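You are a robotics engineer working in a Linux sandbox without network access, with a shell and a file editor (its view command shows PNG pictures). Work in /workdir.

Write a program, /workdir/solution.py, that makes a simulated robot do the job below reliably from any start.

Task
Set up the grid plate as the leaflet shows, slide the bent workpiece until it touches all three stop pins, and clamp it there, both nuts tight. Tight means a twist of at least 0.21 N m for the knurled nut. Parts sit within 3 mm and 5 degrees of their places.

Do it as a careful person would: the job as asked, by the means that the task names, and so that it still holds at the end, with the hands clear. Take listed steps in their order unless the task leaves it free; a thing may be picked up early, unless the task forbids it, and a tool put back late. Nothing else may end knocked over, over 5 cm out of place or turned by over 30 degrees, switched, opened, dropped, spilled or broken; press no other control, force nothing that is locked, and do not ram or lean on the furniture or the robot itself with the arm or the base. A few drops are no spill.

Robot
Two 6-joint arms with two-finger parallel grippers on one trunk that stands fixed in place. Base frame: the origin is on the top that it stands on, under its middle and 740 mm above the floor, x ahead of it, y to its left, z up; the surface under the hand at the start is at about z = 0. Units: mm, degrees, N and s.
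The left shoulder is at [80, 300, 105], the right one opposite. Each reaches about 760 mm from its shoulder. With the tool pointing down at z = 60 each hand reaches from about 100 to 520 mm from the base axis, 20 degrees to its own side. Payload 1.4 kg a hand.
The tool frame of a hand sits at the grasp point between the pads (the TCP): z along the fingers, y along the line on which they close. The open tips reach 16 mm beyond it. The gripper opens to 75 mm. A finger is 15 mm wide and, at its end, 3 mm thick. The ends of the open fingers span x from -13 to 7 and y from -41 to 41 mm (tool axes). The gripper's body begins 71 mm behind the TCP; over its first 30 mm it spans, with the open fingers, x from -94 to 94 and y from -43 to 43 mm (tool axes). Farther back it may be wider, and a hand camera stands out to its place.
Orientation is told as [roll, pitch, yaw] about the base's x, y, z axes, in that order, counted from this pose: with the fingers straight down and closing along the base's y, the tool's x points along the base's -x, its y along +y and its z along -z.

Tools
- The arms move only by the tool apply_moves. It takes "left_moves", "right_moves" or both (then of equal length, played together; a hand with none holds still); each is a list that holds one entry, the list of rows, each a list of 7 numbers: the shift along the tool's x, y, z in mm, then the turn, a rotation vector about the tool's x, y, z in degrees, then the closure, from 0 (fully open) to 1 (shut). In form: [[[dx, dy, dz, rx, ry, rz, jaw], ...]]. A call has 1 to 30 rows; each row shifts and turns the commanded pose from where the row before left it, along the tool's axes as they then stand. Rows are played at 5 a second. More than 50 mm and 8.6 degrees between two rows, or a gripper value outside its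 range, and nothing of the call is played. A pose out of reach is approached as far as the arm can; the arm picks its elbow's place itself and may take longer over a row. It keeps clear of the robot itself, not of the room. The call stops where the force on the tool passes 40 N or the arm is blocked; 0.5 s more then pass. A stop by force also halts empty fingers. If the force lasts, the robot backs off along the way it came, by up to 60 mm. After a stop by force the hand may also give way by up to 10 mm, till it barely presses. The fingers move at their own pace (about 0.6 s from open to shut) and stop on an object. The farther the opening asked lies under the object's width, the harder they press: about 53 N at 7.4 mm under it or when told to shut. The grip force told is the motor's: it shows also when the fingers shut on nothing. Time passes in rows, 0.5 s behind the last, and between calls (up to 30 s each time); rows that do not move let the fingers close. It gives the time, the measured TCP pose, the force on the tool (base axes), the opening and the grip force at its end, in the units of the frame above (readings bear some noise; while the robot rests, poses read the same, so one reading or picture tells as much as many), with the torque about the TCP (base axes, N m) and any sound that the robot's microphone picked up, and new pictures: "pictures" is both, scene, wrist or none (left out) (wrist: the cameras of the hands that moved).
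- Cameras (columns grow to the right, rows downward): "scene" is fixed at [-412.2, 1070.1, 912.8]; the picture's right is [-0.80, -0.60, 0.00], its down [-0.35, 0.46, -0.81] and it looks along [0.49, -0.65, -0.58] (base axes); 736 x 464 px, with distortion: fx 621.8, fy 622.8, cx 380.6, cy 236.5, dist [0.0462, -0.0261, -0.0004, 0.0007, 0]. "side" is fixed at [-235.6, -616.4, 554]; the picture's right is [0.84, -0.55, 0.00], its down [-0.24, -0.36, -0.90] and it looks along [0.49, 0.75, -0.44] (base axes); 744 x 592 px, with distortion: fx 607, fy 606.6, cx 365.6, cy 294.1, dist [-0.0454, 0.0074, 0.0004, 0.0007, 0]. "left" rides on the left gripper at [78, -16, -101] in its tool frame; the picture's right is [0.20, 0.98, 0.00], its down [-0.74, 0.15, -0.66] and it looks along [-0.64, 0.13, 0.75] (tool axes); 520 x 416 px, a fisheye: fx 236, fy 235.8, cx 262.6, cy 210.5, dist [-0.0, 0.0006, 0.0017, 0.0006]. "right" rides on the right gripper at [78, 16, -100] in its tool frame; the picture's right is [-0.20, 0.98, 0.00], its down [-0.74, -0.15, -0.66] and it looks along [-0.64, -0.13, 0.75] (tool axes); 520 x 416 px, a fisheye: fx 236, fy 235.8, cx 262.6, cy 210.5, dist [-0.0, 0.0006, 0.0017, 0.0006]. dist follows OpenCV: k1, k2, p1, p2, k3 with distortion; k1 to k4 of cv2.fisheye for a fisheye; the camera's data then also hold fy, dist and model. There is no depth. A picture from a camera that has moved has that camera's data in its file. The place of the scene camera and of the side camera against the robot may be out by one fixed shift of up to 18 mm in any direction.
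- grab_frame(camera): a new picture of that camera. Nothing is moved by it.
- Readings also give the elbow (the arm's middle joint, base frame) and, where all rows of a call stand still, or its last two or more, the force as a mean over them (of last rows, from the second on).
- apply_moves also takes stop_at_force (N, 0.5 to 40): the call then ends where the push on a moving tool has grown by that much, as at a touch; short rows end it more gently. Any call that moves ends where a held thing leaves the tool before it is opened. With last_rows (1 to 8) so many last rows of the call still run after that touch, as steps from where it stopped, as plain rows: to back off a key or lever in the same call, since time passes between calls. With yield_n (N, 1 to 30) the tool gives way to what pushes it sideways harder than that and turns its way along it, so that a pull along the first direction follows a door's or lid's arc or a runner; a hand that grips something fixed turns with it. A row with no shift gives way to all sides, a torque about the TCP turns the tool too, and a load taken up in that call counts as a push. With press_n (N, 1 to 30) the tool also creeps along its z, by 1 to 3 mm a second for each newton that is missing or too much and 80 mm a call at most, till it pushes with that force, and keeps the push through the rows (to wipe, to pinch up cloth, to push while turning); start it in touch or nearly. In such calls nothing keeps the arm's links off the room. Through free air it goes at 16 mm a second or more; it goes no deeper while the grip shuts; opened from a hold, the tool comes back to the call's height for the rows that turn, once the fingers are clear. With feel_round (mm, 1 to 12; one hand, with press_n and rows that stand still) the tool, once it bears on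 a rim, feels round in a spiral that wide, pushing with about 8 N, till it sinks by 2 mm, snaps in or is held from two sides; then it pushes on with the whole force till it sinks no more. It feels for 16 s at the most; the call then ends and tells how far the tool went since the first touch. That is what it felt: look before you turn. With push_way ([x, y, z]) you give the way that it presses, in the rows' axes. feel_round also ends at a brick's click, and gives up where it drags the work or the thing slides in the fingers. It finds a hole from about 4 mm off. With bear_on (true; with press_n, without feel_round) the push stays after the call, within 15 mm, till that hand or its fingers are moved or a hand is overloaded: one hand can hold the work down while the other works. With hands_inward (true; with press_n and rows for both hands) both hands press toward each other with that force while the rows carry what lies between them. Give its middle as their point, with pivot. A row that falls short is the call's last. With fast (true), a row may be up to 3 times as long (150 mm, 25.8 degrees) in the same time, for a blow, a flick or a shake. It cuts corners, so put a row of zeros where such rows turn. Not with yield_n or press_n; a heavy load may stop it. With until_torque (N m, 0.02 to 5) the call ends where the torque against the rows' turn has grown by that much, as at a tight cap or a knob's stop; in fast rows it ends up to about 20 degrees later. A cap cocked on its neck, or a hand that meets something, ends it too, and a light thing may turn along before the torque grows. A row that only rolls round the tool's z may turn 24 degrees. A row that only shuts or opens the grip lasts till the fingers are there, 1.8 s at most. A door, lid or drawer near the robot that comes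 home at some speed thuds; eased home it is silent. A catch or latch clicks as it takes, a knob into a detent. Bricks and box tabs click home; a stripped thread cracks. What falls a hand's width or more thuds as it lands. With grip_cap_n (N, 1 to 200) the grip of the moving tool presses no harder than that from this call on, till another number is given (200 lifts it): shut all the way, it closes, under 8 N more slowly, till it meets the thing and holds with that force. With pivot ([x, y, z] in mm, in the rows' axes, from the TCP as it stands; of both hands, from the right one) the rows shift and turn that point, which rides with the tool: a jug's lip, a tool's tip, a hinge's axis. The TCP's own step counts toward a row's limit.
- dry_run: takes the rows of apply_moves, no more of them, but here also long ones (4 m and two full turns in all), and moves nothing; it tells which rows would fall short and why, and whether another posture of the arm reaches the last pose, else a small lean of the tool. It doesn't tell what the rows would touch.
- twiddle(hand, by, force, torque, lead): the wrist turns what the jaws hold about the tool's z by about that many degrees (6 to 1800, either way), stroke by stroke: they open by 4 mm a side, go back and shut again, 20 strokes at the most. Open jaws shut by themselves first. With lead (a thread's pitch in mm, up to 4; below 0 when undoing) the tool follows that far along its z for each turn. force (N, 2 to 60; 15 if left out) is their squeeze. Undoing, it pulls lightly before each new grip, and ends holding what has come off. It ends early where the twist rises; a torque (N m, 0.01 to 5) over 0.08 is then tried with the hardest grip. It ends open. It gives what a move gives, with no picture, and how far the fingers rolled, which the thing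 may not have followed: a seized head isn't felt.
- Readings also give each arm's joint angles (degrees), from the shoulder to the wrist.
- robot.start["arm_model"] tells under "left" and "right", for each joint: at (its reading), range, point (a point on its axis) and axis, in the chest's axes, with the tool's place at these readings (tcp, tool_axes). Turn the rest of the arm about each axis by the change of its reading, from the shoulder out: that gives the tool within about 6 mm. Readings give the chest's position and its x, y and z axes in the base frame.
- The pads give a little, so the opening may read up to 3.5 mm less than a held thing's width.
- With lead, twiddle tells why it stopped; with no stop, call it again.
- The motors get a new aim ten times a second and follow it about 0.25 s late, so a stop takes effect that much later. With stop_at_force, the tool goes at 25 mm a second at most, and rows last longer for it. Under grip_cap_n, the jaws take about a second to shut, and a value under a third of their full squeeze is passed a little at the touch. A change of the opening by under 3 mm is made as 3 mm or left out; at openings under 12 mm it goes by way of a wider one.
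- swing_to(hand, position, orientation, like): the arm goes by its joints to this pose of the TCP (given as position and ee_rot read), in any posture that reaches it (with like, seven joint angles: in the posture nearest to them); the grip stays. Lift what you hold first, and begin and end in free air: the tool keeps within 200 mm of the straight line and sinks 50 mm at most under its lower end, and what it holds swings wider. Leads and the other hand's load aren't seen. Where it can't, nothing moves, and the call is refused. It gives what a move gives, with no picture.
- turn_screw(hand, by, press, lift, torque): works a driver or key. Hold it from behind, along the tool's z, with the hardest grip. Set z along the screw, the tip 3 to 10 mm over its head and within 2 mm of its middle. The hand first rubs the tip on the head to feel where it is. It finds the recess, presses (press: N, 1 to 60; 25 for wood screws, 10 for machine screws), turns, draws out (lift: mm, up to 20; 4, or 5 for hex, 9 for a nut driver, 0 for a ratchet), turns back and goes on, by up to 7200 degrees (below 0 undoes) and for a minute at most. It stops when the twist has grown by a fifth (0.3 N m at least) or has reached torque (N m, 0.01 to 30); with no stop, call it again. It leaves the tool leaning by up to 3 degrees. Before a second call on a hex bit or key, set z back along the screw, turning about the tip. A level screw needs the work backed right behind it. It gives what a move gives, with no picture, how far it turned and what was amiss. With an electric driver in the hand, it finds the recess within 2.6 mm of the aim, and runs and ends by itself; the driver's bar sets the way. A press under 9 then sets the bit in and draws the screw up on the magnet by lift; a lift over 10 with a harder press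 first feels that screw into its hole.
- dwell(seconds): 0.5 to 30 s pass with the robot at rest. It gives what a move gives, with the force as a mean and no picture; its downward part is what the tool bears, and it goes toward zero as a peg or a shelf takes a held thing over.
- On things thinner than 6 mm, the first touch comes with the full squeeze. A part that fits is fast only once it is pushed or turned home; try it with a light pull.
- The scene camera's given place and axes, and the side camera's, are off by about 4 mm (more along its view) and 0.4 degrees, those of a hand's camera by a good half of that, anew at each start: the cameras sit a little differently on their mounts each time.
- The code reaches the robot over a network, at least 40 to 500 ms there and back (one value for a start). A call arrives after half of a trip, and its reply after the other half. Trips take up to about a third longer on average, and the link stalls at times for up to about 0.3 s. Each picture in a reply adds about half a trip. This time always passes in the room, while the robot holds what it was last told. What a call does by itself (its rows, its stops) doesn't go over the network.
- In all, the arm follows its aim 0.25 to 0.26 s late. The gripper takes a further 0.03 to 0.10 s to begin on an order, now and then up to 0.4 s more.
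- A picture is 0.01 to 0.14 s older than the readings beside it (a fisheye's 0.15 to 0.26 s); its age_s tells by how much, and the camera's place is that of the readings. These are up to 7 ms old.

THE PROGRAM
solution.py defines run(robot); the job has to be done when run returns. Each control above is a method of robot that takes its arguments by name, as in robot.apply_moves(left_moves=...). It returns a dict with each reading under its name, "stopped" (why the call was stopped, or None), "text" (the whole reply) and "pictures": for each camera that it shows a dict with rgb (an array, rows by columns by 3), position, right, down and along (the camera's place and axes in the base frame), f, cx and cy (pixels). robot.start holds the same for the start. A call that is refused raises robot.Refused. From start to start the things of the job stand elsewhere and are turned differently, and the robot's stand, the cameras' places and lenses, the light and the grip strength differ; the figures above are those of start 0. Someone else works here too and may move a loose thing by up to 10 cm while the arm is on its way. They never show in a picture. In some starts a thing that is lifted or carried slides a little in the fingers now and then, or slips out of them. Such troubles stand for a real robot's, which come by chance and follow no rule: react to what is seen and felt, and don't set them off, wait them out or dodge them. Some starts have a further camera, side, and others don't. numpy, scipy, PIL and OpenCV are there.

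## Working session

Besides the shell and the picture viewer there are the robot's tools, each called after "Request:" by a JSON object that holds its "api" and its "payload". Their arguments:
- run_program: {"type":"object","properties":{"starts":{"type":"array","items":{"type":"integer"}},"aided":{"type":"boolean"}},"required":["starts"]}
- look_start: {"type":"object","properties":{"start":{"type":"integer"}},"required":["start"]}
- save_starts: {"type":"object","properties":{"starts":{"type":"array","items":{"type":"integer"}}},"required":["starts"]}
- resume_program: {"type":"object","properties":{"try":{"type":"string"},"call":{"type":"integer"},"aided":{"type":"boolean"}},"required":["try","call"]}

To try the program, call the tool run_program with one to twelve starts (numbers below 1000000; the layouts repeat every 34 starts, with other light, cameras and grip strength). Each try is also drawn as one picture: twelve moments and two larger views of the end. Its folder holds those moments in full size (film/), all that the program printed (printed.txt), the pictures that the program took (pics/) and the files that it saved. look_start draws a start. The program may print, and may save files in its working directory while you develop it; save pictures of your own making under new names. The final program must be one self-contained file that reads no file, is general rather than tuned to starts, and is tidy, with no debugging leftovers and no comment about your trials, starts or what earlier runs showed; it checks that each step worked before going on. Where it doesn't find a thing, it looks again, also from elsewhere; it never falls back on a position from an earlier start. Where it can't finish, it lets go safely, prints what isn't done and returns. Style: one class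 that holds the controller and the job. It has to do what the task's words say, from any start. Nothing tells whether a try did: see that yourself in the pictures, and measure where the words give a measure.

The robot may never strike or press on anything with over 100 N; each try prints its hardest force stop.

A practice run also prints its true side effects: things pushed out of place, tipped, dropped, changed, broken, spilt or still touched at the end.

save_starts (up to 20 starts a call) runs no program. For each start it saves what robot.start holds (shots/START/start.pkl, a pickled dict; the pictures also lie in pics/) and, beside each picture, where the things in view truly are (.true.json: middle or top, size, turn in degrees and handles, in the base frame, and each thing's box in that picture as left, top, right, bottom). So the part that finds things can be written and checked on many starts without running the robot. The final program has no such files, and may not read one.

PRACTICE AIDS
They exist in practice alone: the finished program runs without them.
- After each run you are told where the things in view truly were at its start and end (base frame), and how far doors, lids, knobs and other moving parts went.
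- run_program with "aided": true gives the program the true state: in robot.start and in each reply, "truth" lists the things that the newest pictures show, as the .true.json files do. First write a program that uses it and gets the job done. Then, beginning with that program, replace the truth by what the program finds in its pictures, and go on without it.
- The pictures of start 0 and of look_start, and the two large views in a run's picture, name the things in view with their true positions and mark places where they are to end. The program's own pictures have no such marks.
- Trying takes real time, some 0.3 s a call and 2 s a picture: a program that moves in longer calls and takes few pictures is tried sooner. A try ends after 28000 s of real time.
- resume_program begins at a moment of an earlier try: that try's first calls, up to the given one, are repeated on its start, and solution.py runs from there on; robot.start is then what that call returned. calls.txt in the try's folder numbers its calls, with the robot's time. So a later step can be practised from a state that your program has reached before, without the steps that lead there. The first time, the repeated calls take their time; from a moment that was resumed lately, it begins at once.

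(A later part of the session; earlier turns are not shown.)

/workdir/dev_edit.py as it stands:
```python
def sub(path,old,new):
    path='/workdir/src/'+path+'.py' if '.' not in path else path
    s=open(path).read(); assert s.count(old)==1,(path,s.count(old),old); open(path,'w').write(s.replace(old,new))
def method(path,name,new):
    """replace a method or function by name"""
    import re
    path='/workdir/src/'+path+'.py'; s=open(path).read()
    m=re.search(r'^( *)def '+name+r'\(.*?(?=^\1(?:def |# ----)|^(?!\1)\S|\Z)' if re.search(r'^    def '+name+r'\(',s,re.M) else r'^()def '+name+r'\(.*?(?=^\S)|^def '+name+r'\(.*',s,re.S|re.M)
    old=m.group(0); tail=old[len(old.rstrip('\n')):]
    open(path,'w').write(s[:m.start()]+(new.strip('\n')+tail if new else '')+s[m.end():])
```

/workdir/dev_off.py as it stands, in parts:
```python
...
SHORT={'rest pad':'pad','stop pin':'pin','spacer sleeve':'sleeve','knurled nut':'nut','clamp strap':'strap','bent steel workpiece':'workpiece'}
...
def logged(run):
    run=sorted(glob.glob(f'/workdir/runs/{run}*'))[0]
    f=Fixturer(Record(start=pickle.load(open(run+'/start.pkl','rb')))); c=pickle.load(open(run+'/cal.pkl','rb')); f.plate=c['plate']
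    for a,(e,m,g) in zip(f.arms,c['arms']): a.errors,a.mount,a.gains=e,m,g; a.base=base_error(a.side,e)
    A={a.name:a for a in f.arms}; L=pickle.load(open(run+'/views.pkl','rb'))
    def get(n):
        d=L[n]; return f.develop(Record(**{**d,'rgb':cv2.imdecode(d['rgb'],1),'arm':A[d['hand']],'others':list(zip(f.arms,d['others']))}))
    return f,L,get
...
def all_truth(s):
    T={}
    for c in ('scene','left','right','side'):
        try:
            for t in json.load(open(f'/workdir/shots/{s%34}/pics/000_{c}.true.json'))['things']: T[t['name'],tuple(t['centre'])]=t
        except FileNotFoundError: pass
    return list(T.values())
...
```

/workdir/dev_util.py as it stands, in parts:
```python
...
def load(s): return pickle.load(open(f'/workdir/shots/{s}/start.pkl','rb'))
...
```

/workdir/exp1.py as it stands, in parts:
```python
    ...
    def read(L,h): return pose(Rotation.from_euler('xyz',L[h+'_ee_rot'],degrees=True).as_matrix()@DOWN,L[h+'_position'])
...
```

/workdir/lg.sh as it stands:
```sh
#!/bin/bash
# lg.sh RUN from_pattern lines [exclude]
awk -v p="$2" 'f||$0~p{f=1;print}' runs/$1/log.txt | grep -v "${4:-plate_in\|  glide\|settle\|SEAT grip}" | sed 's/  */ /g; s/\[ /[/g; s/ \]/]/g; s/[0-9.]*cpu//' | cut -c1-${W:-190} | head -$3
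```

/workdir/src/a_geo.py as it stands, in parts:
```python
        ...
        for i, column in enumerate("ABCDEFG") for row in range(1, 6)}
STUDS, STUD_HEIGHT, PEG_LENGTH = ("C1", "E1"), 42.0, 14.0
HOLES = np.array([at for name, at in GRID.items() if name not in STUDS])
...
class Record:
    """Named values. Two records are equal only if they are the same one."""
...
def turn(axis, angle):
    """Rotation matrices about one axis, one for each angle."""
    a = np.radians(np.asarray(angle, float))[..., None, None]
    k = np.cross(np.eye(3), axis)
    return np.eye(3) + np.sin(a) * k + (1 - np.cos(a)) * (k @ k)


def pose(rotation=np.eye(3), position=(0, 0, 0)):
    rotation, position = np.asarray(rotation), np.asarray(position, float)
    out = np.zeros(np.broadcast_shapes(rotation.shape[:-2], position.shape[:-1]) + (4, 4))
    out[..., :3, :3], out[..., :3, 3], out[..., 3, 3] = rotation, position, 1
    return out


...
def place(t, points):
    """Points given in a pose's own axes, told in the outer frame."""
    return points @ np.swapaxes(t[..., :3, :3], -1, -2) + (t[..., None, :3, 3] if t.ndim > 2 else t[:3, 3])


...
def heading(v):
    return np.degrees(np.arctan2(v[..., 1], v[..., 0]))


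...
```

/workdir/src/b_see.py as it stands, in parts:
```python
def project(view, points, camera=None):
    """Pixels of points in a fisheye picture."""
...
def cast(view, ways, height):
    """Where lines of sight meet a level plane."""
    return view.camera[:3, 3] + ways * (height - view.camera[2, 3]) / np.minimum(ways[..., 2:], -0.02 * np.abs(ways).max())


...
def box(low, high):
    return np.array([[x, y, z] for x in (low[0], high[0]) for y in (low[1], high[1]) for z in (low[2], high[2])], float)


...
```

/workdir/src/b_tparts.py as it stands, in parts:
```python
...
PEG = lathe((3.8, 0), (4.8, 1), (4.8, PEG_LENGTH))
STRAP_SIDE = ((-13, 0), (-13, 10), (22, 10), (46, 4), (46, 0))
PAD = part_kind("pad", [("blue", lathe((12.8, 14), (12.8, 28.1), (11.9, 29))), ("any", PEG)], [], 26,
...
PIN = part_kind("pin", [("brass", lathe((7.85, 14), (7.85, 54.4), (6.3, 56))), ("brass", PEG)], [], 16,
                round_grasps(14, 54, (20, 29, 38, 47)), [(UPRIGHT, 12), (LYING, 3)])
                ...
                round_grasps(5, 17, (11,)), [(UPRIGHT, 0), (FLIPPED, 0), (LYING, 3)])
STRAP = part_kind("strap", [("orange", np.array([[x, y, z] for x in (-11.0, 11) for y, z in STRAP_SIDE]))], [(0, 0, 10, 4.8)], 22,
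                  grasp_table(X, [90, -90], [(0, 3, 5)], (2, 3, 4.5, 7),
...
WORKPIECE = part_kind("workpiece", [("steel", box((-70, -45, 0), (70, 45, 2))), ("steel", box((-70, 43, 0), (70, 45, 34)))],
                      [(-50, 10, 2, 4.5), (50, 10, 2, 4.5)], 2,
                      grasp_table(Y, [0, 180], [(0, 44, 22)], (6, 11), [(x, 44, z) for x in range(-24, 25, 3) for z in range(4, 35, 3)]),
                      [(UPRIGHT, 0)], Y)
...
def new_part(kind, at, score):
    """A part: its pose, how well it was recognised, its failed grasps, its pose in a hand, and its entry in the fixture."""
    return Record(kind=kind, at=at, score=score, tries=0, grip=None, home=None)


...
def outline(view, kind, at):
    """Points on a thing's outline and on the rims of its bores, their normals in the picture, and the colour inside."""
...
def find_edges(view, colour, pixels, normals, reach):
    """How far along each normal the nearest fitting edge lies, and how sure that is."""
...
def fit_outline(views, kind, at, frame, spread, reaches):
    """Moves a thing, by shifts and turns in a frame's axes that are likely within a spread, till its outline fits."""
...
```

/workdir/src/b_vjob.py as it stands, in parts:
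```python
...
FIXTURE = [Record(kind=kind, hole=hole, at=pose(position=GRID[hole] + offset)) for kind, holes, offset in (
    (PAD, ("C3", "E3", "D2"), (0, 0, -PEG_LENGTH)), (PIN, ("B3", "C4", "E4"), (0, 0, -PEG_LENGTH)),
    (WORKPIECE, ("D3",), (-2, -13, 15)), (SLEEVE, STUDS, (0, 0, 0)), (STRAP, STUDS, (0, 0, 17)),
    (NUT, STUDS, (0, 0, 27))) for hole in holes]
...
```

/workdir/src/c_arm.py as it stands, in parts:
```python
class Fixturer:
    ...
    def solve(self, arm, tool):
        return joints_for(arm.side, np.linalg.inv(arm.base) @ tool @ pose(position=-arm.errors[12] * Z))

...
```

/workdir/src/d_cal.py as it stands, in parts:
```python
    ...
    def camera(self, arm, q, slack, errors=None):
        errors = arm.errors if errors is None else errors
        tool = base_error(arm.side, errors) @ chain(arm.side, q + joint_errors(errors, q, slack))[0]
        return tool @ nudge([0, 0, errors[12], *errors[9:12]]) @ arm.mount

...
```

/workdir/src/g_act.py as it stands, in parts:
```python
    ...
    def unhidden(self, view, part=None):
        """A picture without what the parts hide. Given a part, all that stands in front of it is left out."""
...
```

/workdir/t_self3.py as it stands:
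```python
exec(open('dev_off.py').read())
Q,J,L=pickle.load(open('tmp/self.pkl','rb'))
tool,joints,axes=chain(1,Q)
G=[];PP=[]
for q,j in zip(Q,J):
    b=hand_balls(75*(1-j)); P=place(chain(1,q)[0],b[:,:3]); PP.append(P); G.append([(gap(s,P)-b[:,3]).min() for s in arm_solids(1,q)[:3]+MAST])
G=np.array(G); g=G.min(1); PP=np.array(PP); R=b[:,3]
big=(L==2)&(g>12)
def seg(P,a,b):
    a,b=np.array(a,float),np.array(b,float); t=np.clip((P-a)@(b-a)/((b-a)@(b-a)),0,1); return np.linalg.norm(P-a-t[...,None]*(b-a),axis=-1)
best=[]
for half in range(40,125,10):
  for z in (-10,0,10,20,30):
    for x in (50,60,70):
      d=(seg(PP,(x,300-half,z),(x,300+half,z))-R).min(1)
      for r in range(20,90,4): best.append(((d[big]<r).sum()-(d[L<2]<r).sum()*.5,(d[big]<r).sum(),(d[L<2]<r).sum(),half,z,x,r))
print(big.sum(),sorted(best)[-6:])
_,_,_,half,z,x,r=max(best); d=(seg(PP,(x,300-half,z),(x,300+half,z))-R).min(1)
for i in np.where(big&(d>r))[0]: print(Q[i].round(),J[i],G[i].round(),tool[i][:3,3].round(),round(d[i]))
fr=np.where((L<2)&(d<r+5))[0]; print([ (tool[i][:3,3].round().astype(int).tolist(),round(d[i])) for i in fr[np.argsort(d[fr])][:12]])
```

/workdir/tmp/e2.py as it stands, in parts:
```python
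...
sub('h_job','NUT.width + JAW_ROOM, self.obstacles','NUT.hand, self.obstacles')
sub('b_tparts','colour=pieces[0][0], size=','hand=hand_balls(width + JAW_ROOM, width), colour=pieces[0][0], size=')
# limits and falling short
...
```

View /workdir/tmp/a.png

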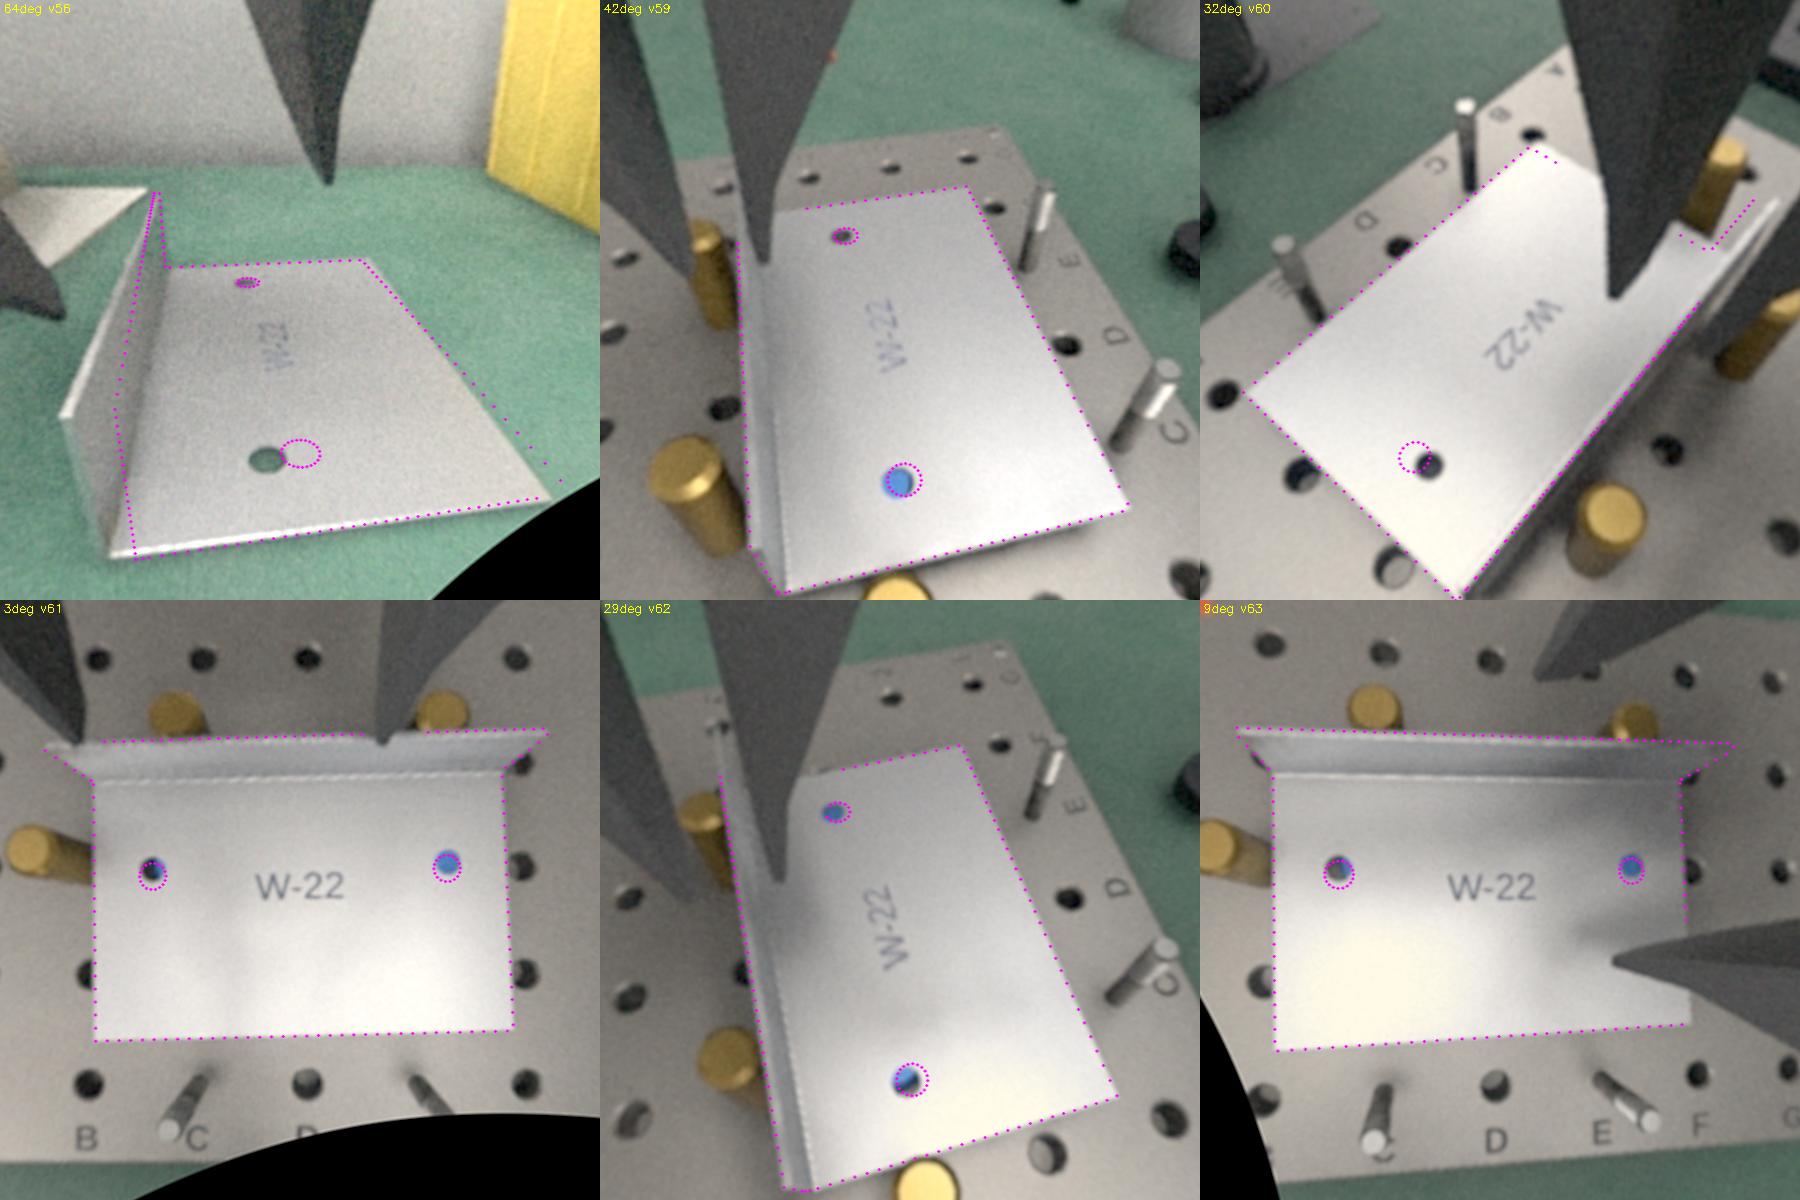

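```bash
cd /workdir && cat > t_shape2.py <<'E'
exec(open('dev_off.py').read())
names=['halfx','front','fl_bot','fl_top','fl_h','thick','holey','holex','holer','bias']
def kind(p):
    hx,fr,fb,ft,fh,th,hy,hxx,hr,_=p
    k=Record(**vars(WORKPIECE))
    k.pieces=[("steel",box((-hx,fr,0),(hx,fb,th))),("steel",np.array([[x,y,z] for x in(-hx,hx) for y,z in((fb,0),(fb-th,0),(ft,fh),(ft-th,fh))]))]
    k.bores=[(-hxx,hy,th,hr),(hxx,hy,th,hr)]; return k
data=[]
for run in sorted(glob.glob('runs/020_start*'))+sorted(glob.glob('runs/019_start*')):
    f,L,get=logged(run[5:])
    for n,d in enumerate(L):
        F=[x for x in d['fits'] if x[0]=='workpiece' and x[3]>.74 and x[2][2,2]>.995 and (abs(x[2][2,3])<4 or abs(x[2][2,3]-37)<3.5)]
        if not F: continue
        v=get(n); _,_,at,q,v.camera=max(F,key=lambda x:x[3]); z=0 if at[2,3]<10 else 37
        if z: f.parts=[new_part(PIN,f.plate@e.at,1) for e in FIXTURE if e.kind is PIN]; v=f.unhidden(v,new_part(WORKPIECE,at,1))
        data.append([v,at,z,run[5:],n])
print(len(data))
p=np.array([70,-45,45,45,34,2,11.5,50,4,0.]); m=len(p)
for it in range(4):
    K0=kind(p); H=np.zeros((m,m)); g=np.zeros(m); Q=[]
    for e in data:
        v,at,z=e[:3]
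        at=pose(turn(Z,heading(at[:3,0])),cast(v,at[:3,3]-v.camera[:3,3],z))
        fit=fit_outline([v],K0,at,pose(position=at[:3,3]),[3,3,1.2,.5,.5,3],(4,3,2,2)); at=e[1]=fit.at; Q.append(fit.quality)
        if fit.quality<.75: continue
        rows=[];mm=[];w=[]
        for colour,pts,pix,nor in outline(v,K0,at):
            off,sure=find_edges(v,colour,pix,nor,2); x,y,zz=place(np.linalg.inv(at),pts).T; o=0*x; Z0=np.c_[o,o,o]
            if colour:
                fl=(y>p[2]-5)&(zz>2.05); u=np.where(fl,zz/p[4],0); s=np.clip((y-p[1])/(p[2]-p[1]),0,1)
                D=[np.c_[x/p[0],o,o],np.c_[o,(1-s)*~fl,o],np.c_[o,np.where(fl,1-u,s),o],np.c_[o,u,o],np.c_[o,o,u],np.c_[o,-1.*fl*(y<p[2]+(p[3]-p[2])*u-1),~fl*zz/2],Z0,Z0,Z0]
            else: D=[Z0]*5+[np.c_[o,o,o+1],np.c_[o,o+1,o],np.c_[np.sign(x),o,o],np.c_[(x-np.sign(x)*p[7])/p[8],(y-p[6])/p[8],o]]
            moves=np.concatenate([np.broadcast_to(np.eye(3)[:,None],(3,len(pts),3)),np.radians(np.cross(np.eye(3)[:,None],pts-at[:3,3])),np.array(D)@at[:3,:3].T])
            s=((project(v,pts+.1*moves)-pix)*nor).sum(-1).T/.1; b=np.full(len(pts),1. if colour else -1.)
            rows.append(np.c_[s[:,:6],b,s[:,6:],b]); mm.append(off); w.append(sure/(1+(off/.6)**2)/.35**2/4)
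        A=np.vstack(rows); mm=np.concatenate(mm); w=np.concatenate(w)
        N=A.T@(A*w[:,None]); r=A.T@(w*mm); sp=np.array([9,9,1.2,.4,.4,9,.12]); N[:7,:7]+=np.diag(sp**-2.); r[2]+=(z+.2-at[2,3])/1.2**2
        r[3:5]+=np.degrees(np.cross(at[:3,2],Z))[:2]/.4**2
        K=np.linalg.solve(N[:7,:7],np.c_[N[:7,7:],r[:7]]); H+=N[7:,7:]-N[7:,:7]@K[:,:-1]; g+=r[7:]-N[7:,:7]@K[:,-1]
    C=np.linalg.inv(H+np.diag(np.array([.3,1,1,2,1,.1,2,2,1,1])**-2.)); d=C@g; p[:-1]+=d[:-1]; p[-1]=d[-1]
    print(dict(zip(names,p.round(2).tolist())),np.sqrt(np.diag(C)).round(2),np.percentile(Q,[10,50,90]).round(2))
E
python t_shape2.py
```

```text
88
{'halfx': 70.03, 'front': -44.97, 'fl_bot': 44.75, 'fl_top': 44.75, 'fl_h': 33.72, 'thick': 1.53, 'holey': 11.82, 'holex': 50.24, 'holer': 4.38, 'bias': 0.09} [0.07 0.53 0.53 0.53 0.07 0.04 0.53 0.05 0.04 0.04] [0.86 0.95 0.99]
{'halfx': 70.12, 'front': -45.03, 'fl_bot': 44.6, 'fl_top': 44.76, 'fl_h': 33.59, 'thick': 1.34, 'holey': 11.91, 'holex': 50.32, 'holer': 4.45, 'bias': 0.07} [0.07 0.53 0.53 0.53 0.07 0.04 0.53 0.05 0.03 0.04] [0.85 0.96 0.99]
{'halfx': 70.19, 'front': -45.07, 'fl_bot': 44.46, 'fl_top': 44.81, 'fl_h': 33.52, 'thick': 1.24, 'holey': 11.95, 'holex': 50.36, 'holer': 4.46, 'bias': 0.05} [0.07 0.53 0.53 0.53 0.07 0.04 0.53 0.05 0.03 0.04] [0.85 0.96 0.99]
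{'halfx': 70.25, 'front': -45.11, 'fl_bot': 44.33, 'fl_top': 44.87, 'fl_h': 33.46, 'thick': 1.16, 'holey': 11.98, 'holex': 50.4, 'holer': 4.45, 'bias': 0.04} [0.07 0.53 0.53 0.53 0.06 0.04 0.53 0.05 0.03 0.03] [0.86 0.96 0.99]
```

```bash
cd /workdir && ./lg.sh 020_start2 "installed pad E3" 12; echo; ./lg.sh 020_start1 "installed pin B3\|^39.s" 22;  ./lg.sh 020_start1 "^38.s" 24; echo; ./lg.sh 020_start25 "installed sleeve E1" 12; cat t_plan.py t_why.py
```

```text
246s #96 === installed pad E3
257s #99 identify [28] pad 0.72 [89.4 28.7 19.4] t0 y0 | pad 0.65 [88.2 26.1 8.4] t180 y180 
259s #101 identify [28, 29] pad 0.72 [89.4 28.7 19.3] t0 y0 | pad 0.64 [88.3 26.2 8.4] t180 y-180 
259s #101 plan pad None 
280s #103 identify [30] pad 0.77 [89.3 29.1 20.1] t0 y0 | pad 0.51 [89.2 23.1 12.4] t90 y109 
280s #103 plan pad None 
301s #105 identify [31] pad 0.77 [90. 28.1 20.7] t0 y-0 | pad 0.50 [90. 21.7 12.6] t90 y112 
301s #105 plan pad None 
321s #107 identify [32] pad 0.76 [90.3 27.8 20.6] t0 y0 | pad 0.51 [90. 21.7 12.5] t90 y70 
321s #107 plan pad None 
341s #109 identify [33] pad 0.76 [89.7 28.2 20.4] t0 y0 | pad 0.51 [89.4 22.1 12.5] t90 y84 
341s #109 plan pad None 

393s #173 fit v44 pin q=0.80 [-0. -0.4 -0.4 0.2 -0.4 0. 0.] at [308.3 359.8 43.7]
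393s #173 offset 44 [0.3 0.2 -0.4 0.4 0.2 0.]
393s #173 sits pin
393s #173 === installed pin B3
398s #175 identify [45] pin 0.79 [151.3 313.8 34.8] t0 y0 | pin 0.43 [152.4 297.4 8.9] t90 y-78 
398s #175 plan pin right cost 22.0 stop None [151.3 313.6 -0.2] axis [-0. 0. 1.] toolz [-0.4 0.7 -0.6] q [73. 55. -35. -61. 36. 32.] 
425s #179 fit v46 pin q=0.98 [-0.4 3.3 3.4 0.7 -0.4 0. 0.1] at [150.9 317.1 38.1]
431s #183 grasp True w 14.9 [31.2 -0. 34.2]
432s #184 plan pin held right cost 4.0 stop C4 [348.1 320.4 8.] axis [0. 0. 1.] toolz [0.4 0.7 -0.6] q [66. 63. -51. -66. -3. -3.] 
437s #185 GO FAILED right [65.5 65.3 -61.1 -57.4 -3.3 -3.4] [65.5 68.4 -66.7 -54. -3.5 -3.6]
437s #185 PUT FAILED C4 grip [31.2 -0. 34.2]
437s #185 plan pin held right cost 8.0 stop C4 [348.1 320.4 8.] axis [0. 0. 1.] toolz [0.4 0.7 -0.6] q [66. 63. -51. -66. -3. -3.] 
437s #185 GO FAILED right [65.5 65.3 -61.1 -57.4 -3.3 -3.4] [65.5 68.4 -66.7 -54. -3.5 -3.6]
437s #185 PUT FAILED C4 grip [31.2 -0. 34.2]
437s #185 plan pin held right cost 8.9 stop G3 [308.6 160.2 8.] axis [0. 0. 1.] toolz [0.4 0.7 -0.6] q [61. 24. 19. -95. 0. -1.] 
437s #185 GO FAILED right [61.2 20.8 15. -89. 0.2 -0.8] [65.5 68.4 -66.7 -54. -3.5 -3.6]
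437s #185 PUT FAILED G3 grip [31.2 -0. 34.2]
437s #185 plan pin held right cost 9.0 stop G1 [228.6 160. 8.] axis [0. 0. 1.] toolz [0.2 0.8 -0.6] q [67. 17. 27. -98. 7. 4.] 
437s #185 GO FAILED right [67.3 14.1 23.7 -90.9 7.4 4.5] [65.5 68.4 -66.7 -54. -3.5 -3.6]
437s #185 PUT FAILED G1 grip [31.2 -0. 34.2]
437s #185 plan pin held right cost 2.4 stop D5 [388.3 280.5 8.] axis [0. 0. 1.] toolz [0.4 0.7 -0.6] q [60. 57. -37. -72. 1. -0.] 
437s #185 GO FAILED right [60. 56.1 -43.4 -66. 1.2 -0.1] [65.5 68.4 -66.7 -54. -3.5 -3.6]
380s #162 plan pin held left cost 0.5 stop B3 [308. 360.2 8.] axis [0. 0. 1.] toolz [0.1 0.2 -1.] q [13. -2. 35. -42. 11. 45.] 
383s #164 fit v43 pin q=1.00 [-0.2 0.1 -0.6 -0.2 0.4 0. 0.1] at [308.7 361.9 71.4]
389s #170 put B3 grip [9.7 0.3 37.4]
393s #173 fit v44 pin q=0.80 [-0. -0.4 -0.4 0.2 -0.4 0. 0.] at [308.3 359.8 43.7]
393s #173 offset 44 [0.3 0.2 -0.4 0.4 0.2 0.]
393s #173 sits pin
393s #173 === installed pin B3
398s #175 identify [45] pin 0.79 [151.3 313.8 34.8] t0 y0 | pin 0.43 [152.4 297.4 8.9] t90 y-78 
398s #175 plan pin right cost 22.0 stop None [151.3 313.6 -0.2] axis [-0. 0. 1.] toolz [-0.4 0.7 -0.6] q [73. 55. -35. -61. 36. 32.] 
425s #179 fit v46 pin q=0.98 [-0.4 3.3 3.4 0.7 -0.4 0. 0.1] at [150.9 317.1 38.1]
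431s #183 grasp True w 14.9 [31.2 -0. 34.2]
432s #184 plan pin held right cost 4.0 stop C4 [348.1 320.4 8.] axis [0. 0. 1.] toolz [0.4 0.7 -0.6] q [66. 63. -51. -66. -3. -3.] 
437s #185 GO FAILED right [65.5 65.3 -61.1 -57.4 -3.3 -3.4] [65.5 68.4 -66.7 -54. -3.5 -3.6]
437s #185 PUT FAILED C4 grip [31.2 -0. 34.2]
437s #185 plan pin held right cost 8.0 stop C4 [348.1 320.4 8.] axis [0. 0. 1.] toolz [0.4 0.7 -0.6] q [66. 63. -51. -66. -3. -3.] 
437s #185 GO FAILED right [65.5 65.3 -61.1 -57.4 -3.3 -3.4] [65.5 68.4 -66.7 -54. -3.5 -3.6]
437s #185 PUT FAILED C4 grip [31.2 -0. 34.2]
437s #185 plan pin held right cost 8.9 stop G3 [308.6 160.2 8.] axis [0. 0. 1.] toolz [0.4 0.7 -0.6] q [61. 24. 19. -95. 0. -1.] 
437s #185 GO FAILED right [61.2 20.8 15. -89. 0.2 -0.8] [65.5 68.4 -66.7 -54. -3.5 -3.6]
437s #185 PUT FAILED G3 grip [31.2 -0. 34.2]
437s #185 plan pin held right cost 9.0 stop G1 [228.6 160. 8.] axis [0. 0. 1.] toolz [0.2 0.8 -0.6] q [67. 17. 27. -98. 7. 4.] 
437s #185 GO FAILED right [67.3 14.1 23.7 -90.9 7.4 4.5] [65.5 68.4 -66.7 -54. -3.5 -3.6]
437s #185 PUT FAILED G1 grip [31.2 -0. 34.2]
437s #185 plan pin held right cost 2.4 stop D5 [388.3 280.5 8.] axis [0. 0. 1.] toolz [0.4 0.7 -0.6] q [60. 57. -37. -72. 1. -0.] 

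559s #252 === installed sleeve E1
564s #254 identify [63] strap 0.72 [373.2 -645.4 3.2] t1 y-139 | strap 0.61 [375.5 -644.2 -1.2] t1 y38 
564s #254 plan strap None 
568s #256 identify [64] strap 0.70 [304.1 -660.7 1.8] t0 y24 | strap 0.63 [300.4 -658.4 5.7] t180 y-154 
573s #258 identify [64, 65] strap 0.74 [304.1 -660.7 1.8] t0 y24 | strap 0.61 [299.5 -660.1 9.5] t1 y-152 
573s #258 plan strap None 
578s #260 identify [66] strap 0.66 [301.2 -658.8 1.7] t0 y25 | strap 0.60 [301.6 -655.4 4.5] t180 y-158 
584s #262 identify [66, 67] strap 0.77 [301.2 -658.8 1.7] t0 y25 | strap 0.59 [301.6 -655.5 4.4] t180 y-157 
584s #262 plan strap None 
588s #264 identify [68] strap 0.71 [371.9 -644.9 2.6] t0 y-139 | strap 0.59 [373.9 -644.7 -1.6] t179 y41 
588s #264 plan strap None 
591s #266 identify [69] strap 0.72 [304. -660.6 1.6] t0 y24 | strap 0.61 [300.7 -658.3 5.2] t180 y-155 
exec(open('dev_off.py').read())
for k in (PAD,PIN,SLEEVE,NUT,STRAP,WORKPIECE): print(k.name,len(k.grasps),k.grasp_costs.min().round(2),k.grasp_costs.max().round(2),len(k.balls))
"""t_why.py RUN kind x y z views : why no plan"""
exec(open('dev_off.py').read())
f,L,get=stocked(sys.argv[1]); kind=KIND[sys.argv[2]]; p=np.array(sys.argv[3:6],float)
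f.parts=[q for q in f.parts if np.linalg.norm(middle(q)-p)>20]; part=new_part(kind,pose(position=p-kind.middle),0); f.parts.append(part)
V=[get(int(n)) for n in sys.argv[6].split(',')]; part.at=f.identify(V,part)[0].at; f.map_around(V,middle(part)); print(middle(part),part.at[:3,2])
f.parts=[q for q in f.parts if q is part or KINDS.index(q.kind)>int(sys.argv[7]) or q.kind is WORKPIECE]
for arm in f.arms:
    tools,cost=f.rate_reach(arm,f.stop(kind,part.at,skews=(0,15,-15,30,-30)),kind.grasps); ok=np.isfinite(cost); T=tools[ok]; print(arm.name,ok.sum())
    if not ok.any(): continue
    sh=f.obstacles(arm,part); q=f.solve(arm,T); w=kind.hand
    below,own=f.clearance(arm,q,w,[]); _,al=f.clearance(arm,q,w,sh); room=f.rate_room(arm,kind,f.stop(kind,part.at),T,sh)
    for k in np.argsort(-np.minimum(np.minimum(below+1,al),30)+.01*cost[ok])[:5]: print(' z',T[k][:3,2],'q',q[k].round(),f'below {below[k]:.1f} own {own[k]/BODY_SHARE:.1f} all {al[k]:.1f} room {room[k]:.1f}',[ (i,round(f.clearance(arm,q[k:k+1],w,[s])[1][0],1)) for i,s in enumerate(sh) if f.clearance(arm,q[k:k+1],w,[s])[1][0]<own[k]])
    print(' feasible',np.isfinite(room).sum(), T[np.isfinite(room)][:,2,2].round(1).tolist()[:20])
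goal=f.stop(kind,f.plate@[e for e in FIXTURE if e.kind is kind][-1].at); t=time.process_time(); r=f.plan(part,goal); print(r and (r.arm.name,r.cost),time.process_time()-t)awk: warning: escape sequence `\|' treated as plain `|'
```

```bash
cd /workdir && cat > tmp/e3.py <<'E'
from dev_edit import *
sub('b_tparts','STRAP_SIDE = ((-13, 0), (-13, 10), (22, 10), (46, 4), (46, 0))','STRAP_SIDE = ((-13, 0), (-13, 10), (24, 10), (45.8, 4.2), (45.8, 0))')
sub('b_tparts','[(0, 0, 10, 4.8)], 22','[(0, 0, 10, 4.45)], 22')
sub('b_tparts','[(-50, 10, 2, 4.5), (50, 10, 2, 4.5)]','[(-50, 12, 2, 4.5), (50, 12, 2, 4.5)]')
sub('a_geo','("C1", "E1"), 42.0, 14.0','("C1", "E1"), 40.5, 14.0')
E
PYTHONPATH=. python tmp/e3.py; python t_why.py 020_start1 pin 151 314 35 45 1; python t_why.py 020_start2 pad 90 29 21 30 1; ls t_self*; head -40 t_self4.py
```

```text
[151.34 313.75  34.7 ] [-0.  0.  1.]
left 18078
 z [-0.5 -0.5 -0.7] q [31. 19. 36. -9. -9. 10.] below 7.4 own 8.6 all 3.0 room inf []
 z [-0.5  -0.5  -0.71] q [31. 19. 36. -9. -9. 10.] below 7.5 own 8.5 all 3.0 room inf []
 z [-0.5 -0.5 -0.7] q [31. 19. 36. -9. -9. 10.] below 7.4 own 8.6 all 3.0 room inf []
 z [-0.5  -0.5  -0.71] q [31. 19. 36. -9. -9. 10.] below 7.6 own 8.5 all 3.0 room inf []
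 z [-0.5  -0.5  -0.71] q [31. 19. 36. -9. -9. 10.] below 7.7 own 8.4 all 2.9 room inf []
 feasible 0 []
right 1502
 z [-0.4   0.68 -0.61] q [ 73.  55. -35. -61.  36.  32.] below 9.3 own 229.7 all 2.4 room 5.2 [(0, np.float64(51.3)), (1, np.float64(43.2)), (2, np.float64(37.1)), (6, np.float64(12.5)), (7, np.float64(2.5)), (8, np.float64(2.4)), (9, np.float64(57.3)), (11, np.float64(50.8)), (12, np.float64(79.3)), (13, np.float64(28.3)), (14, np.float64(7.4)), (15, np.float64(41.3)), (16, np.float64(54.9))]
 z [-0.4   0.68 -0.61] q [ 73.  54. -37. -60.  36.  32.] below 18.3 own 228.5 all 2.4 room 5.2 [(0, np.float64(51.5)), (1, np.float64(43.5)), (2, np.float64(37.4)), (6, np.float64(12.5)), (7, np.float64(3.8)), (8, np.float64(2.4)), (9, np.float64(55.1)), (11, np.float64(24.4)), (12, np.float64(79.1)), (13, np.float64(30.5)), (14, np.float64(9.9)), (15, np.float64(48.6)), (16, np.float64(62.3))]
 z [-0.4   0.68 -0.61] q [ 73.  55. -35. -61.  36.  32.] below 9.4 own 229.6 all 2.3 room 5.2 [(0, np.float64(51.3)), (1, np.float64(43.2)), (2, np.float64(37.1)), (6, np.float64(12.5)), (7, np.float64(2.4)), (8, np.float64(2.3)), (9, np.float64(57.2)), (11, np.float64(50.8)), (12, np.float64(79.3)), (13, np.float64(28.3)), (14, np.float64(7.4)), (15, np.float64(41.3)), (16, np.float64(54.9))]
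 z [-0.4   0.68 -0.61] q [ 73.  54. -37. -59.  36.  32.] below 18.4 own 228.4 all 2.3 room 5.3 [(0, np.float64(51.5)), (1, np.float64(43.4)), (2, np.float64(37.3)), (6, np.float64(12.5)), (7, np.float64(3.8)), (8, np.float64(2.3)), (9, np.float64(55.0)), (11, np.float64(24.4)), (12, np.float64(79.1)), (13, np.float64(30.5)), (14, np.float64(9.9)), (15, np.float64(48.6)), (16, np.float64(62.3))]
 z [-0.4   0.68 -0.61] q [ 73.  55. -35. -61.  36.  32.] below 9.6 own 229.6 all 2.3 room 5.3 [(0, np.float64(51.3)), (1, np.float64(43.2)), (2, np.float64(37.1)), (6, np.float64(12.5)), (7, np.float64(2.4)), (8, np.float64(2.3)), (9, np.float64(57.2)), (11, np.float64(50.7)), (12, np.float64(79.3)), (13, np.float64(28.3)), (14, np.float64(7.4)), (15, np.float64(41.3)), (16, np.float64(54.9))]
 feasible 23 [-0.6, -0.6, -0.6, -0.6, -0.6, -0.6, -0.6, -0.6, -0.6, -0.6, -0.6, -0.6, -0.6, -0.6, -0.6, -0.6, -0.6, -0.6, -0.6, -0.6]
('right', np.float64(15.052959357822767)) 10.411591596999997
[89.31 29.23 20.27] [ 0. -0.  1.]
left 11857
 z [-0.1   0.37 -0.92] q [-79.  35.  -0. -11.  -3.   4.] below 17.7 own 104.2 all 0.2 room inf [(0, np.float64(1.9)), (1, np.float64(2.7)), (2, np.float64(3.3)), (4, np.float64(0.7)), (25, np.float64(21.6)), (26, np.float64(0.2)), (29, np.float64(27.0))]
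 z [-0.1   0.37 -0.92] q [-79.  35.  -0. -11.  -3.   4.] below 17.7 own 104.2 all 0.2 room inf [(0, np.float64(1.9)), (1, np.float64(2.7)), (2, np.float64(3.3)), (4, np.float64(0.7)), (25, np.float64(21.6)), (26, np.float64(0.2)), (29, np.float64(27.0))]
 z [-0.1   0.37 -0.92] q [-79.  35.  -0. -11.  -3.   4.] below 17.7 own 104.2 all 0.1 room inf [(0, np.float64(1.9)), (1, np.float64(2.7)), (2, np.float64(3.3)), (4, np.float64(0.7)), (25, np.float64(21.6)), (26, np.float64(0.1)), (29, np.float64(27.0))]
 z [-0.1   0.37 -0.92] q [-79.  35.  -0. -11.  -3.   4.] below 17.7 own 104.2 all 0.2 room inf [(0, np.float64(1.9)), (1, np.float64(2.7)), (2, np.float64(3.3)), (4, np.float64(0.7)), (25, np.float64(21.6)), (26, np.float64(0.2)), (29, np.float64(27.0))]
 z [-0.1   0.37 -0.92] q [-79.  34.  -0. -11.  -3.   4.] below 17.7 own 104.2 all 0.1 room inf [(0, np.float64(1.9)), (1, np.float64(2.7)), (2, np.float64(3.3)), (4, np.float64(0.7)), (25, np.float64(21.6)), (26, np.float64(0.1)), (29, np.float64(27.0))]
 feasible 0 []
right 11252
 z [ 0.13  0.23 -0.97] q [ 86.  12.  23. -48.  -5. -25.] below 17.3 own 151.4 all -0.6 room inf [(0, np.float64(2.4)), (1, np.float64(-0.6)), (2, np.float64(0.3)), (4, np.float64(-0.6)), (25, np.float64(19.4)), (26, np.float64(6.5))]
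 z [ 0.13  0.23 -0.97] q [ 86.  12.  23. -48.  -5. -25.] below 17.3 own 151.4 all -0.6 room inf [(0, np.float64(2.4)), (1, np.float64(-0.6)), (2, np.float64(0.3)), (4, np.float64(-0.5)), (25, np.float64(19.4)), (26, np.float64(6.5))]
 z [ 0.13  0.23 -0.97] q [ 86.  12.  23. -48.  -5. -25.] below 17.3 own 151.5 all -0.6 room inf [(0, np.float64(2.4)), (1, np.float64(-0.6)), (2, np.float64(0.3)), (4, np.float64(-0.6)), (25, np.float64(19.4)), (26, np.float64(6.5))]
 z [ 0.13  0.23 -0.97] q [ 86.  12.  23. -48.  -5. -25.] below 17.3 own 151.5 all -0.7 room inf [(0, np.float64(2.4)), (1, np.float64(-0.7)), (2, np.float64(0.3)), (4, np.float64(-0.5)), (25, np.float64(19.4)), (26, np.float64(6.5))]
 z [ 0.13  0.23 -0.97] q [ 86.  12.  23. -48.  -5. -25.] below 17.3 own 151.5 all -0.7 room inf [(0, np.float64(2.4)), (1, np.float64(-0.7)), (2, np.float64(0.3)), (4, np.float64(-0.5)), (25, np.float64(19.4)), (26, np.float64(6.5))]
 feasible 0 []
None 14.804692493000005
t_self.py
t_self2.py
t_self3.py
t_self4.py
exec(open('t_self3.py').read().split('def seg')[0])
import re
D=pickle.load(open('runs/018_start0/dry.pkl','rb'))
big=(L==2)&(g>22)
for i in np.where(big)[0][:10]:
    p,j,t=[d for d in D if (np.abs(d[0]-Q[i]).sum(1)<1e-9).any()][0]
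    print(Q[i].round(),tool[i][:3,3].round(),'->',chain(1,p[-1])[0][:3,3].round(),re.sub(r'row (\d+)(, \d+)*, (\d+) ',r'\1..\3 ',t)[27:150])
def grid(xs,ys,zs): return np.array([[x,y,z] for x in xs for y in ys for z in zs],float)
bp=grid(range(-90,91,15),(-40,-20,0,20,40),range(-130,21,15)); B=place(tool,bp)
ap=grid(range(0,121,30),range(-130,131,20),range(-20,121,20)); left=(L==2)&(g>12)
D=np.minimum(*[np.linalg.norm(B[:,:,None].astype(np.float32)-(ap[ap[:,1]>0]*[1,s,1]+[0,300,0]).astype(np.float32),axis=-1) for s in (1,-1)]) if 0 else None
A=ap[ap[:,1]>0]; best=[]
for a in A:
    d=np.minimum(*[np.linalg.norm(B-(a*[1,s,1]+[0,300,0]),axis=-1) for s in (1,-1)]); thr=np.sort(d[L<2],0)[3]; c=(d[left]<thr).sum(0); j=c.argmax(); best.append((c[j],a.tolist(),bp[j].tolist(),round(thr[j])))
print(left.sum(),*sorted(best)[-5:],sep='\n')
```

```bash
cd /workdir && cat > tmp/v2.py <<'E'
exec(open('dev_off.py').read())
print({t['name'] for s in range(34) for t in all_truth(s)})
print(json.load(open('shots/3/pics/000_scene.true.json')).keys())
for s in range(34):
  out=[]
  for t in all_truth(s):
    c=np.array(t['centre'])
    if t['name'] in SHORT:
      a=np.hypot(*c[:2]); b=np.hypot(c[0]-60,abs(c[1])-300); far=np.hypot(c[0]-60,abs(c[1])-300)
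      if a<125 or b<125 or far>560: out.append(f"{SHORT[t['name']]}({c[0]:.0f},{c[1]:.0f}){'M%d'%a if a<125 else 'F%d'%b}")
  print(s,len([t for t in all_truth(s) if t['name'] in SHORT]),*out)
E
python tmp/v2.py; cat t_lay.py | head -30; cat exp_base.py | head -40
```

```text
{'parts bin', 'rubber mallet', 'stop pin', 'spacer sleeve', 'knurled nut', 'leaflet', 'rest pad', 'clamp strap', 'bent steel workpiece'}
dict_keys(['time_s', 'things'])
0 13 sleeve(84,55)M100 sleeve(101,182)F124
1 13 pin(152,315)F93 sleeve(63,-78)M100 nut(36,102)M108 nut(141,236)F103
2 13 pad(91,30)M95 workpiece(736,-181)F686 strap(670,-333)F610 nut(672,-470)F635
3 13 strap(146,220)F117 nut(156,322)F98 nut(51,76)M91
4 13 pad(154,375)F120 pin(135,318)F77 strap(93,-33)M98
5 13 pad(176,279)F117
6 13
7 13 pad(58,-68)M89 strap(-20,-212)F118
8 13 pin(136,206)F120 sleeve(147,-232)F110
9 13 pad(134,297)F74
10 13 pad(136,387)F115 pin(132,257)F83
11 13 pad(41,69)M80 strap(664,-272)F604 sleeve(735,-387)F680 strap(621,-344)F562 nut(596,-472)F562
12 13 pad(166,338)F112 pin(134,205)F120 strap(100,39)M107 strap(182,-274)F124
13 13 pin(152,307)F92 sleeve(130,232)F97
14 13 pad(142,244)F99 nut(167,-296)F107
15 13 pin(151,221)F120
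16 13 sleeve(169,308)F109 strap(98,-68)M119
17 13 pin(166,330)F110 strap(118,-391)F107
18 13 pin(112,23)M114
19 13 pad(133,387)F113 nut(151,-300)F91
20 13 pad(140,253)F92 pad(135,334)F82 sleeve(110,207)F105 nut(131,-231)F99
21 13
22 13 pad(148,246)F103 pad(149,336)F96
23 13 pad(154,378)F122 pin(172,301)F112 strap(127,214)F109
24 13 strap(111,-378)F93 nut(147,-239)F106
25 13
26 13
27 13 pad(138,208)F120 strap(155,-220)F124 nut(100,57)M115
28 13 sleeve(170,344)F118 nut(79,-72)M106 nut(146,231)F110
29 13 nut(82,-93)M123
30 13 pad(157,293)F97
31 13 pad(143,235)F105 pin(147,349)F99
32 13 pin(125,368)F94 sleeve(83,33)M89 nut(165,264)F111
33 13
exec(open('dev_off.py').read())
for s in range(34):
    T={}
    for c in ('scene','left','right','side'):
        try:
            for t in json.load(open(f'shots/{s}/pics/000_{c}.true.json'))['things']: T[t['name'],tuple(t['centre'])]=t
        except FileNotFoundError: pass
    T=list(T.values()); P=[t for t in T if t['name'] in SHORT]; C=np.array([t['centre'] for t in P])*[1,1,0]+[0,0,5]; o=[]
    for t in T:
        if t['name'] not in SHORT:
            g=gap(solid(pose(turn(Z,t['yaw']),t['centre']),np.array(t['size'])/2),C); o.append(f"{t['name'].split()[-1][:4]}({t['centre'][0]:.0f},{t['centre'][1]:.0f}) {g.min():.0f}{SHORT[P[g.argmin()]['name']][:3]}")
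    D=np.linalg.norm(C[:,None]-C,axis=2)+999*np.eye(len(C)); r=np.minimum(*[np.hypot(C[:,0]-60,C[:,1]-y) for y in (300,-300)])
    print(s,len(P),' '.join(o),f'pair {D.min():.0f} r {r.min():.0f}..{r.max():.0f} mast {np.hypot(C[:,0],C[:,1]).min():.0f}')
import numpy as np, pickle
from scipy.spatial.transform import Rotation as Rot
R0=np.diag([-1.,1,-1])
def rpy(r,p,y): return Rot.from_euler('xyz',[r,p,y],degrees=True).as_matrix()@R0
def torpy(R): return Rot.from_matrix(R@R0).as_euler('xyz',degrees=True)
def rodr(ax,a):
    K=np.array([[0,-ax[2],ax[1]],[ax[2],0,-ax[0]],[-ax[1],ax[0],0]])
    return np.eye(3)+np.sin(a)*K+(1-np.cos(a))*K@K
class Kin:
    def __init__(s,m,chest):
        s.at=np.array(m['at']); s.rng=np.array(m['range']); s.pt=np.array(m['point'])+chest
        s.ax=np.array(m['axis']); n=np.linalg.norm(s.ax,axis=1); s.ax[n>0]/=n[n>0,None]
        s.tcp=np.array(m['tcp'])+chest; U,_,V=np.linalg.svd(np.array(m['tool_axes']).T); s.R=U@V
        s.idx=[i for i in range(7) if n[i]>0]
    def fk(s,q,full=False):
        R=np.eye(3); t=np.zeros(3); P=[];A=[]
        for i in s.idx:
            P.append(R@s.pt[i]+t); A.append(R@s.ax[i])
            Ri=rodr(s.ax[i],np.radians(q[i]-s.at[i]))
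            t=t+R@(s.pt[i]-Ri@s.pt[i]); R=R@Ri
        if full: return R@s.tcp+t,R@s.R,np.array(P),np.array(A)
        return R@s.tcp+t,R@s.R
    def ik(s,p,R,q0=None):
        q=np.array(s.at if q0 is None else q0,float)
        for it in range(60):
            pp,RR,P,A=s.fk(q,True)
            e=np.r_[p-pp,200*Rot.from_matrix(R@RR.T).as_rotvec()]
            if np.linalg.norm(e)<0.05: break
            J=np.vstack([np.cross(A,pp-P).T,200*A.T])
            d=np.degrees(np.linalg.solve(J.T@J+25*np.eye(6),J.T@e))
            d*=min(1,20/np.abs(d).max())
            q[s.idx]+=d; q=np.clip(q,s.rng[:,0],s.rng[:,1])
        return q,np.linalg.norm(e)
class X:
    def __init__(s,robot):
        s.r=robot; s.last=robot.start; s.jaw={'left':0,'right':0}; s.n=0
        s.cmd={h:s.meas(h) for h in ('left','right')}
        s.kin={h:Kin(robot.start['arm_model'][h],np.array(robot.start['chest position'])) for h in ('left','right')} if 'arm_model' in robot.start else None
    def meas(s,h): return np.array(s.last[h+'_position'],float), rpy(*s.last[h+'_ee_rot'])
    def rows(s,h,p,R,step=30,astep=7,jaw=None):
```

```bash
cd /workdir && cat t_self3.py | head -30; cat exp7.py | head -60; python - <<'E'
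import pickle
D=pickle.load(open('/workdir/runs/018_start0/dry.pkl','rb')); print(len(D)); 
for d in D[:400:60]: print(d[0].shape,d[1],d[2][:700],'\n')
E
```

```text
exec(open('dev_off.py').read())
Q,J,L=pickle.load(open('tmp/self.pkl','rb'))
tool,joints,axes=chain(1,Q)
G=[];PP=[]
for q,j in zip(Q,J):
    b=hand_balls(75*(1-j)); P=place(chain(1,q)[0],b[:,:3]); PP.append(P); G.append([(gap(s,P)-b[:,3]).min() for s in arm_solids(1,q)[:3]+MAST])
G=np.array(G); g=G.min(1); PP=np.array(PP); R=b[:,3]
big=(L==2)&(g>12)
def seg(P,a,b):
    a,b=np.array(a,float),np.array(b,float); t=np.clip((P-a)@(b-a)/((b-a)@(b-a)),0,1); return np.linalg.norm(P-a-t[...,None]*(b-a),axis=-1)
best=[]
for half in range(40,125,10):
  for z in (-10,0,10,20,30):
    for x in (50,60,70):
      d=(seg(PP,(x,300-half,z),(x,300+half,z))-R).min(1)
      for r in range(20,90,4): best.append(((d[big]<r).sum()-(d[L<2]<r).sum()*.5,(d[big]<r).sum(),(d[L<2]<r).sum(),half,z,x,r))
print(big.sum(),sorted(best)[-6:])
_,_,_,half,z,x,r=max(best); d=(seg(PP,(x,300-half,z),(x,300+half,z))-R).min(1)
for i in np.where(big&(d>r))[0]: print(Q[i].round(),J[i],G[i].round(),tool[i][:3,3].round(),round(d[i]))
fr=np.where((L<2)&(d<r+5))[0]; print([ (tool[i][:3,3].round().astype(int).tolist(),round(d[i])) for i in fr[np.argsort(d[fr])][:12]])
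import pickle,re
def run(robot):
    f=Fixturer(robot); arm=f.arms[0]
    for a in f.arms: a.errors=a.errors*0
    raised=[(a,mirrored(a.side,SURVEY[0])) for a in f.arms]; n=max(len(f.sweep(a,[q])) for a,q in raised)
    f.play([(a,f.sweep(a,[q],n)) for a,q in raised]); f.park(f.arms[1]); f.go(arm,np.array([20,-5,5,-20,0,0.]))
    rng=np.random.default_rng(1); out=[]
    while len(out)<700:
        if rng.random()<.7: p=[60,300,0]+turn(Z,rng.uniform(-140,140))[:,0]*rng.uniform(50,190)
        else: p=turn(Z,rng.uniform(-60,100))[:,0]*rng.uniform(30,150)
        p[2]=rng.uniform(10,60) if rng.random()<.6 else rng.uniform(60,220)
        T=pose(turn(Z,rng.uniform(-180,180))@turn(Y,rng.uniform(-55,40))@turn(X,rng.normal(0,15))@DOWN,p); q=joints_for(1,T)
        if not f.reachable(arm,q,3): continue
        safe=np.array([np.clip(q[0],-60,120),0,8,-25,q[4],q[5]]); jaw=rng.choice([0,.5])
        path=np.vstack([np.linspace(arm.aim,safe,6),safe+(q-safe)*np.linspace(.28,1,25)[:,None]])
        try: r=robot.dry_run(left_moves=[[[*s,jaw] for s in steps_between(chain(1,path)[0]).tolist()]])
        except robot.Refused as e: print(e); continue
        out.append((path,jaw,r['text']))
    pickle.dump(out,open('dry.pkl','wb'))
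700
(31, 6) 0.5 left hand would fall short: row 20, 21, 22, 23, 24, 25, 26, 27, 28, 29, 30 (row 20: the arm would meet the robot's body; short by 7.0 mm and 0.0 degrees; no clear posture reaches the last pose from here) 

(31, 6) 0.5 left hand would fall short: row 22, 23, 24, 25, 26, 27, 28, 29, 30 (row 22: the arm would meet the robot's body; short by 5.0 mm and 0.0 degrees; no clear posture reaches the last pose from here) 

(31, 6) 0.0 every row is in reach 

(31, 6) 0.0 left hand would fall short: row 28, 29, 30 (row 28: the arm would meet the robot's body; short by 5.0 mm and 0.0 degrees; no clear posture reaches the last pose from here; it does with the tool turned by [23.0, 17.0, -8.0] degrees about the base axes) 

(31, 6) 0.0 left hand would fall short: row 23, 24, 25, 26, 27, 28, 29, 30 (row 23: the arm would meet the robot's body; short by 12.0 mm and 2.0 degrees; no clear posture reaches the last pose from here) 

(31, 6) 0.5 every row is in reach 

(31, 6) 0.0 every row is in reach 
```

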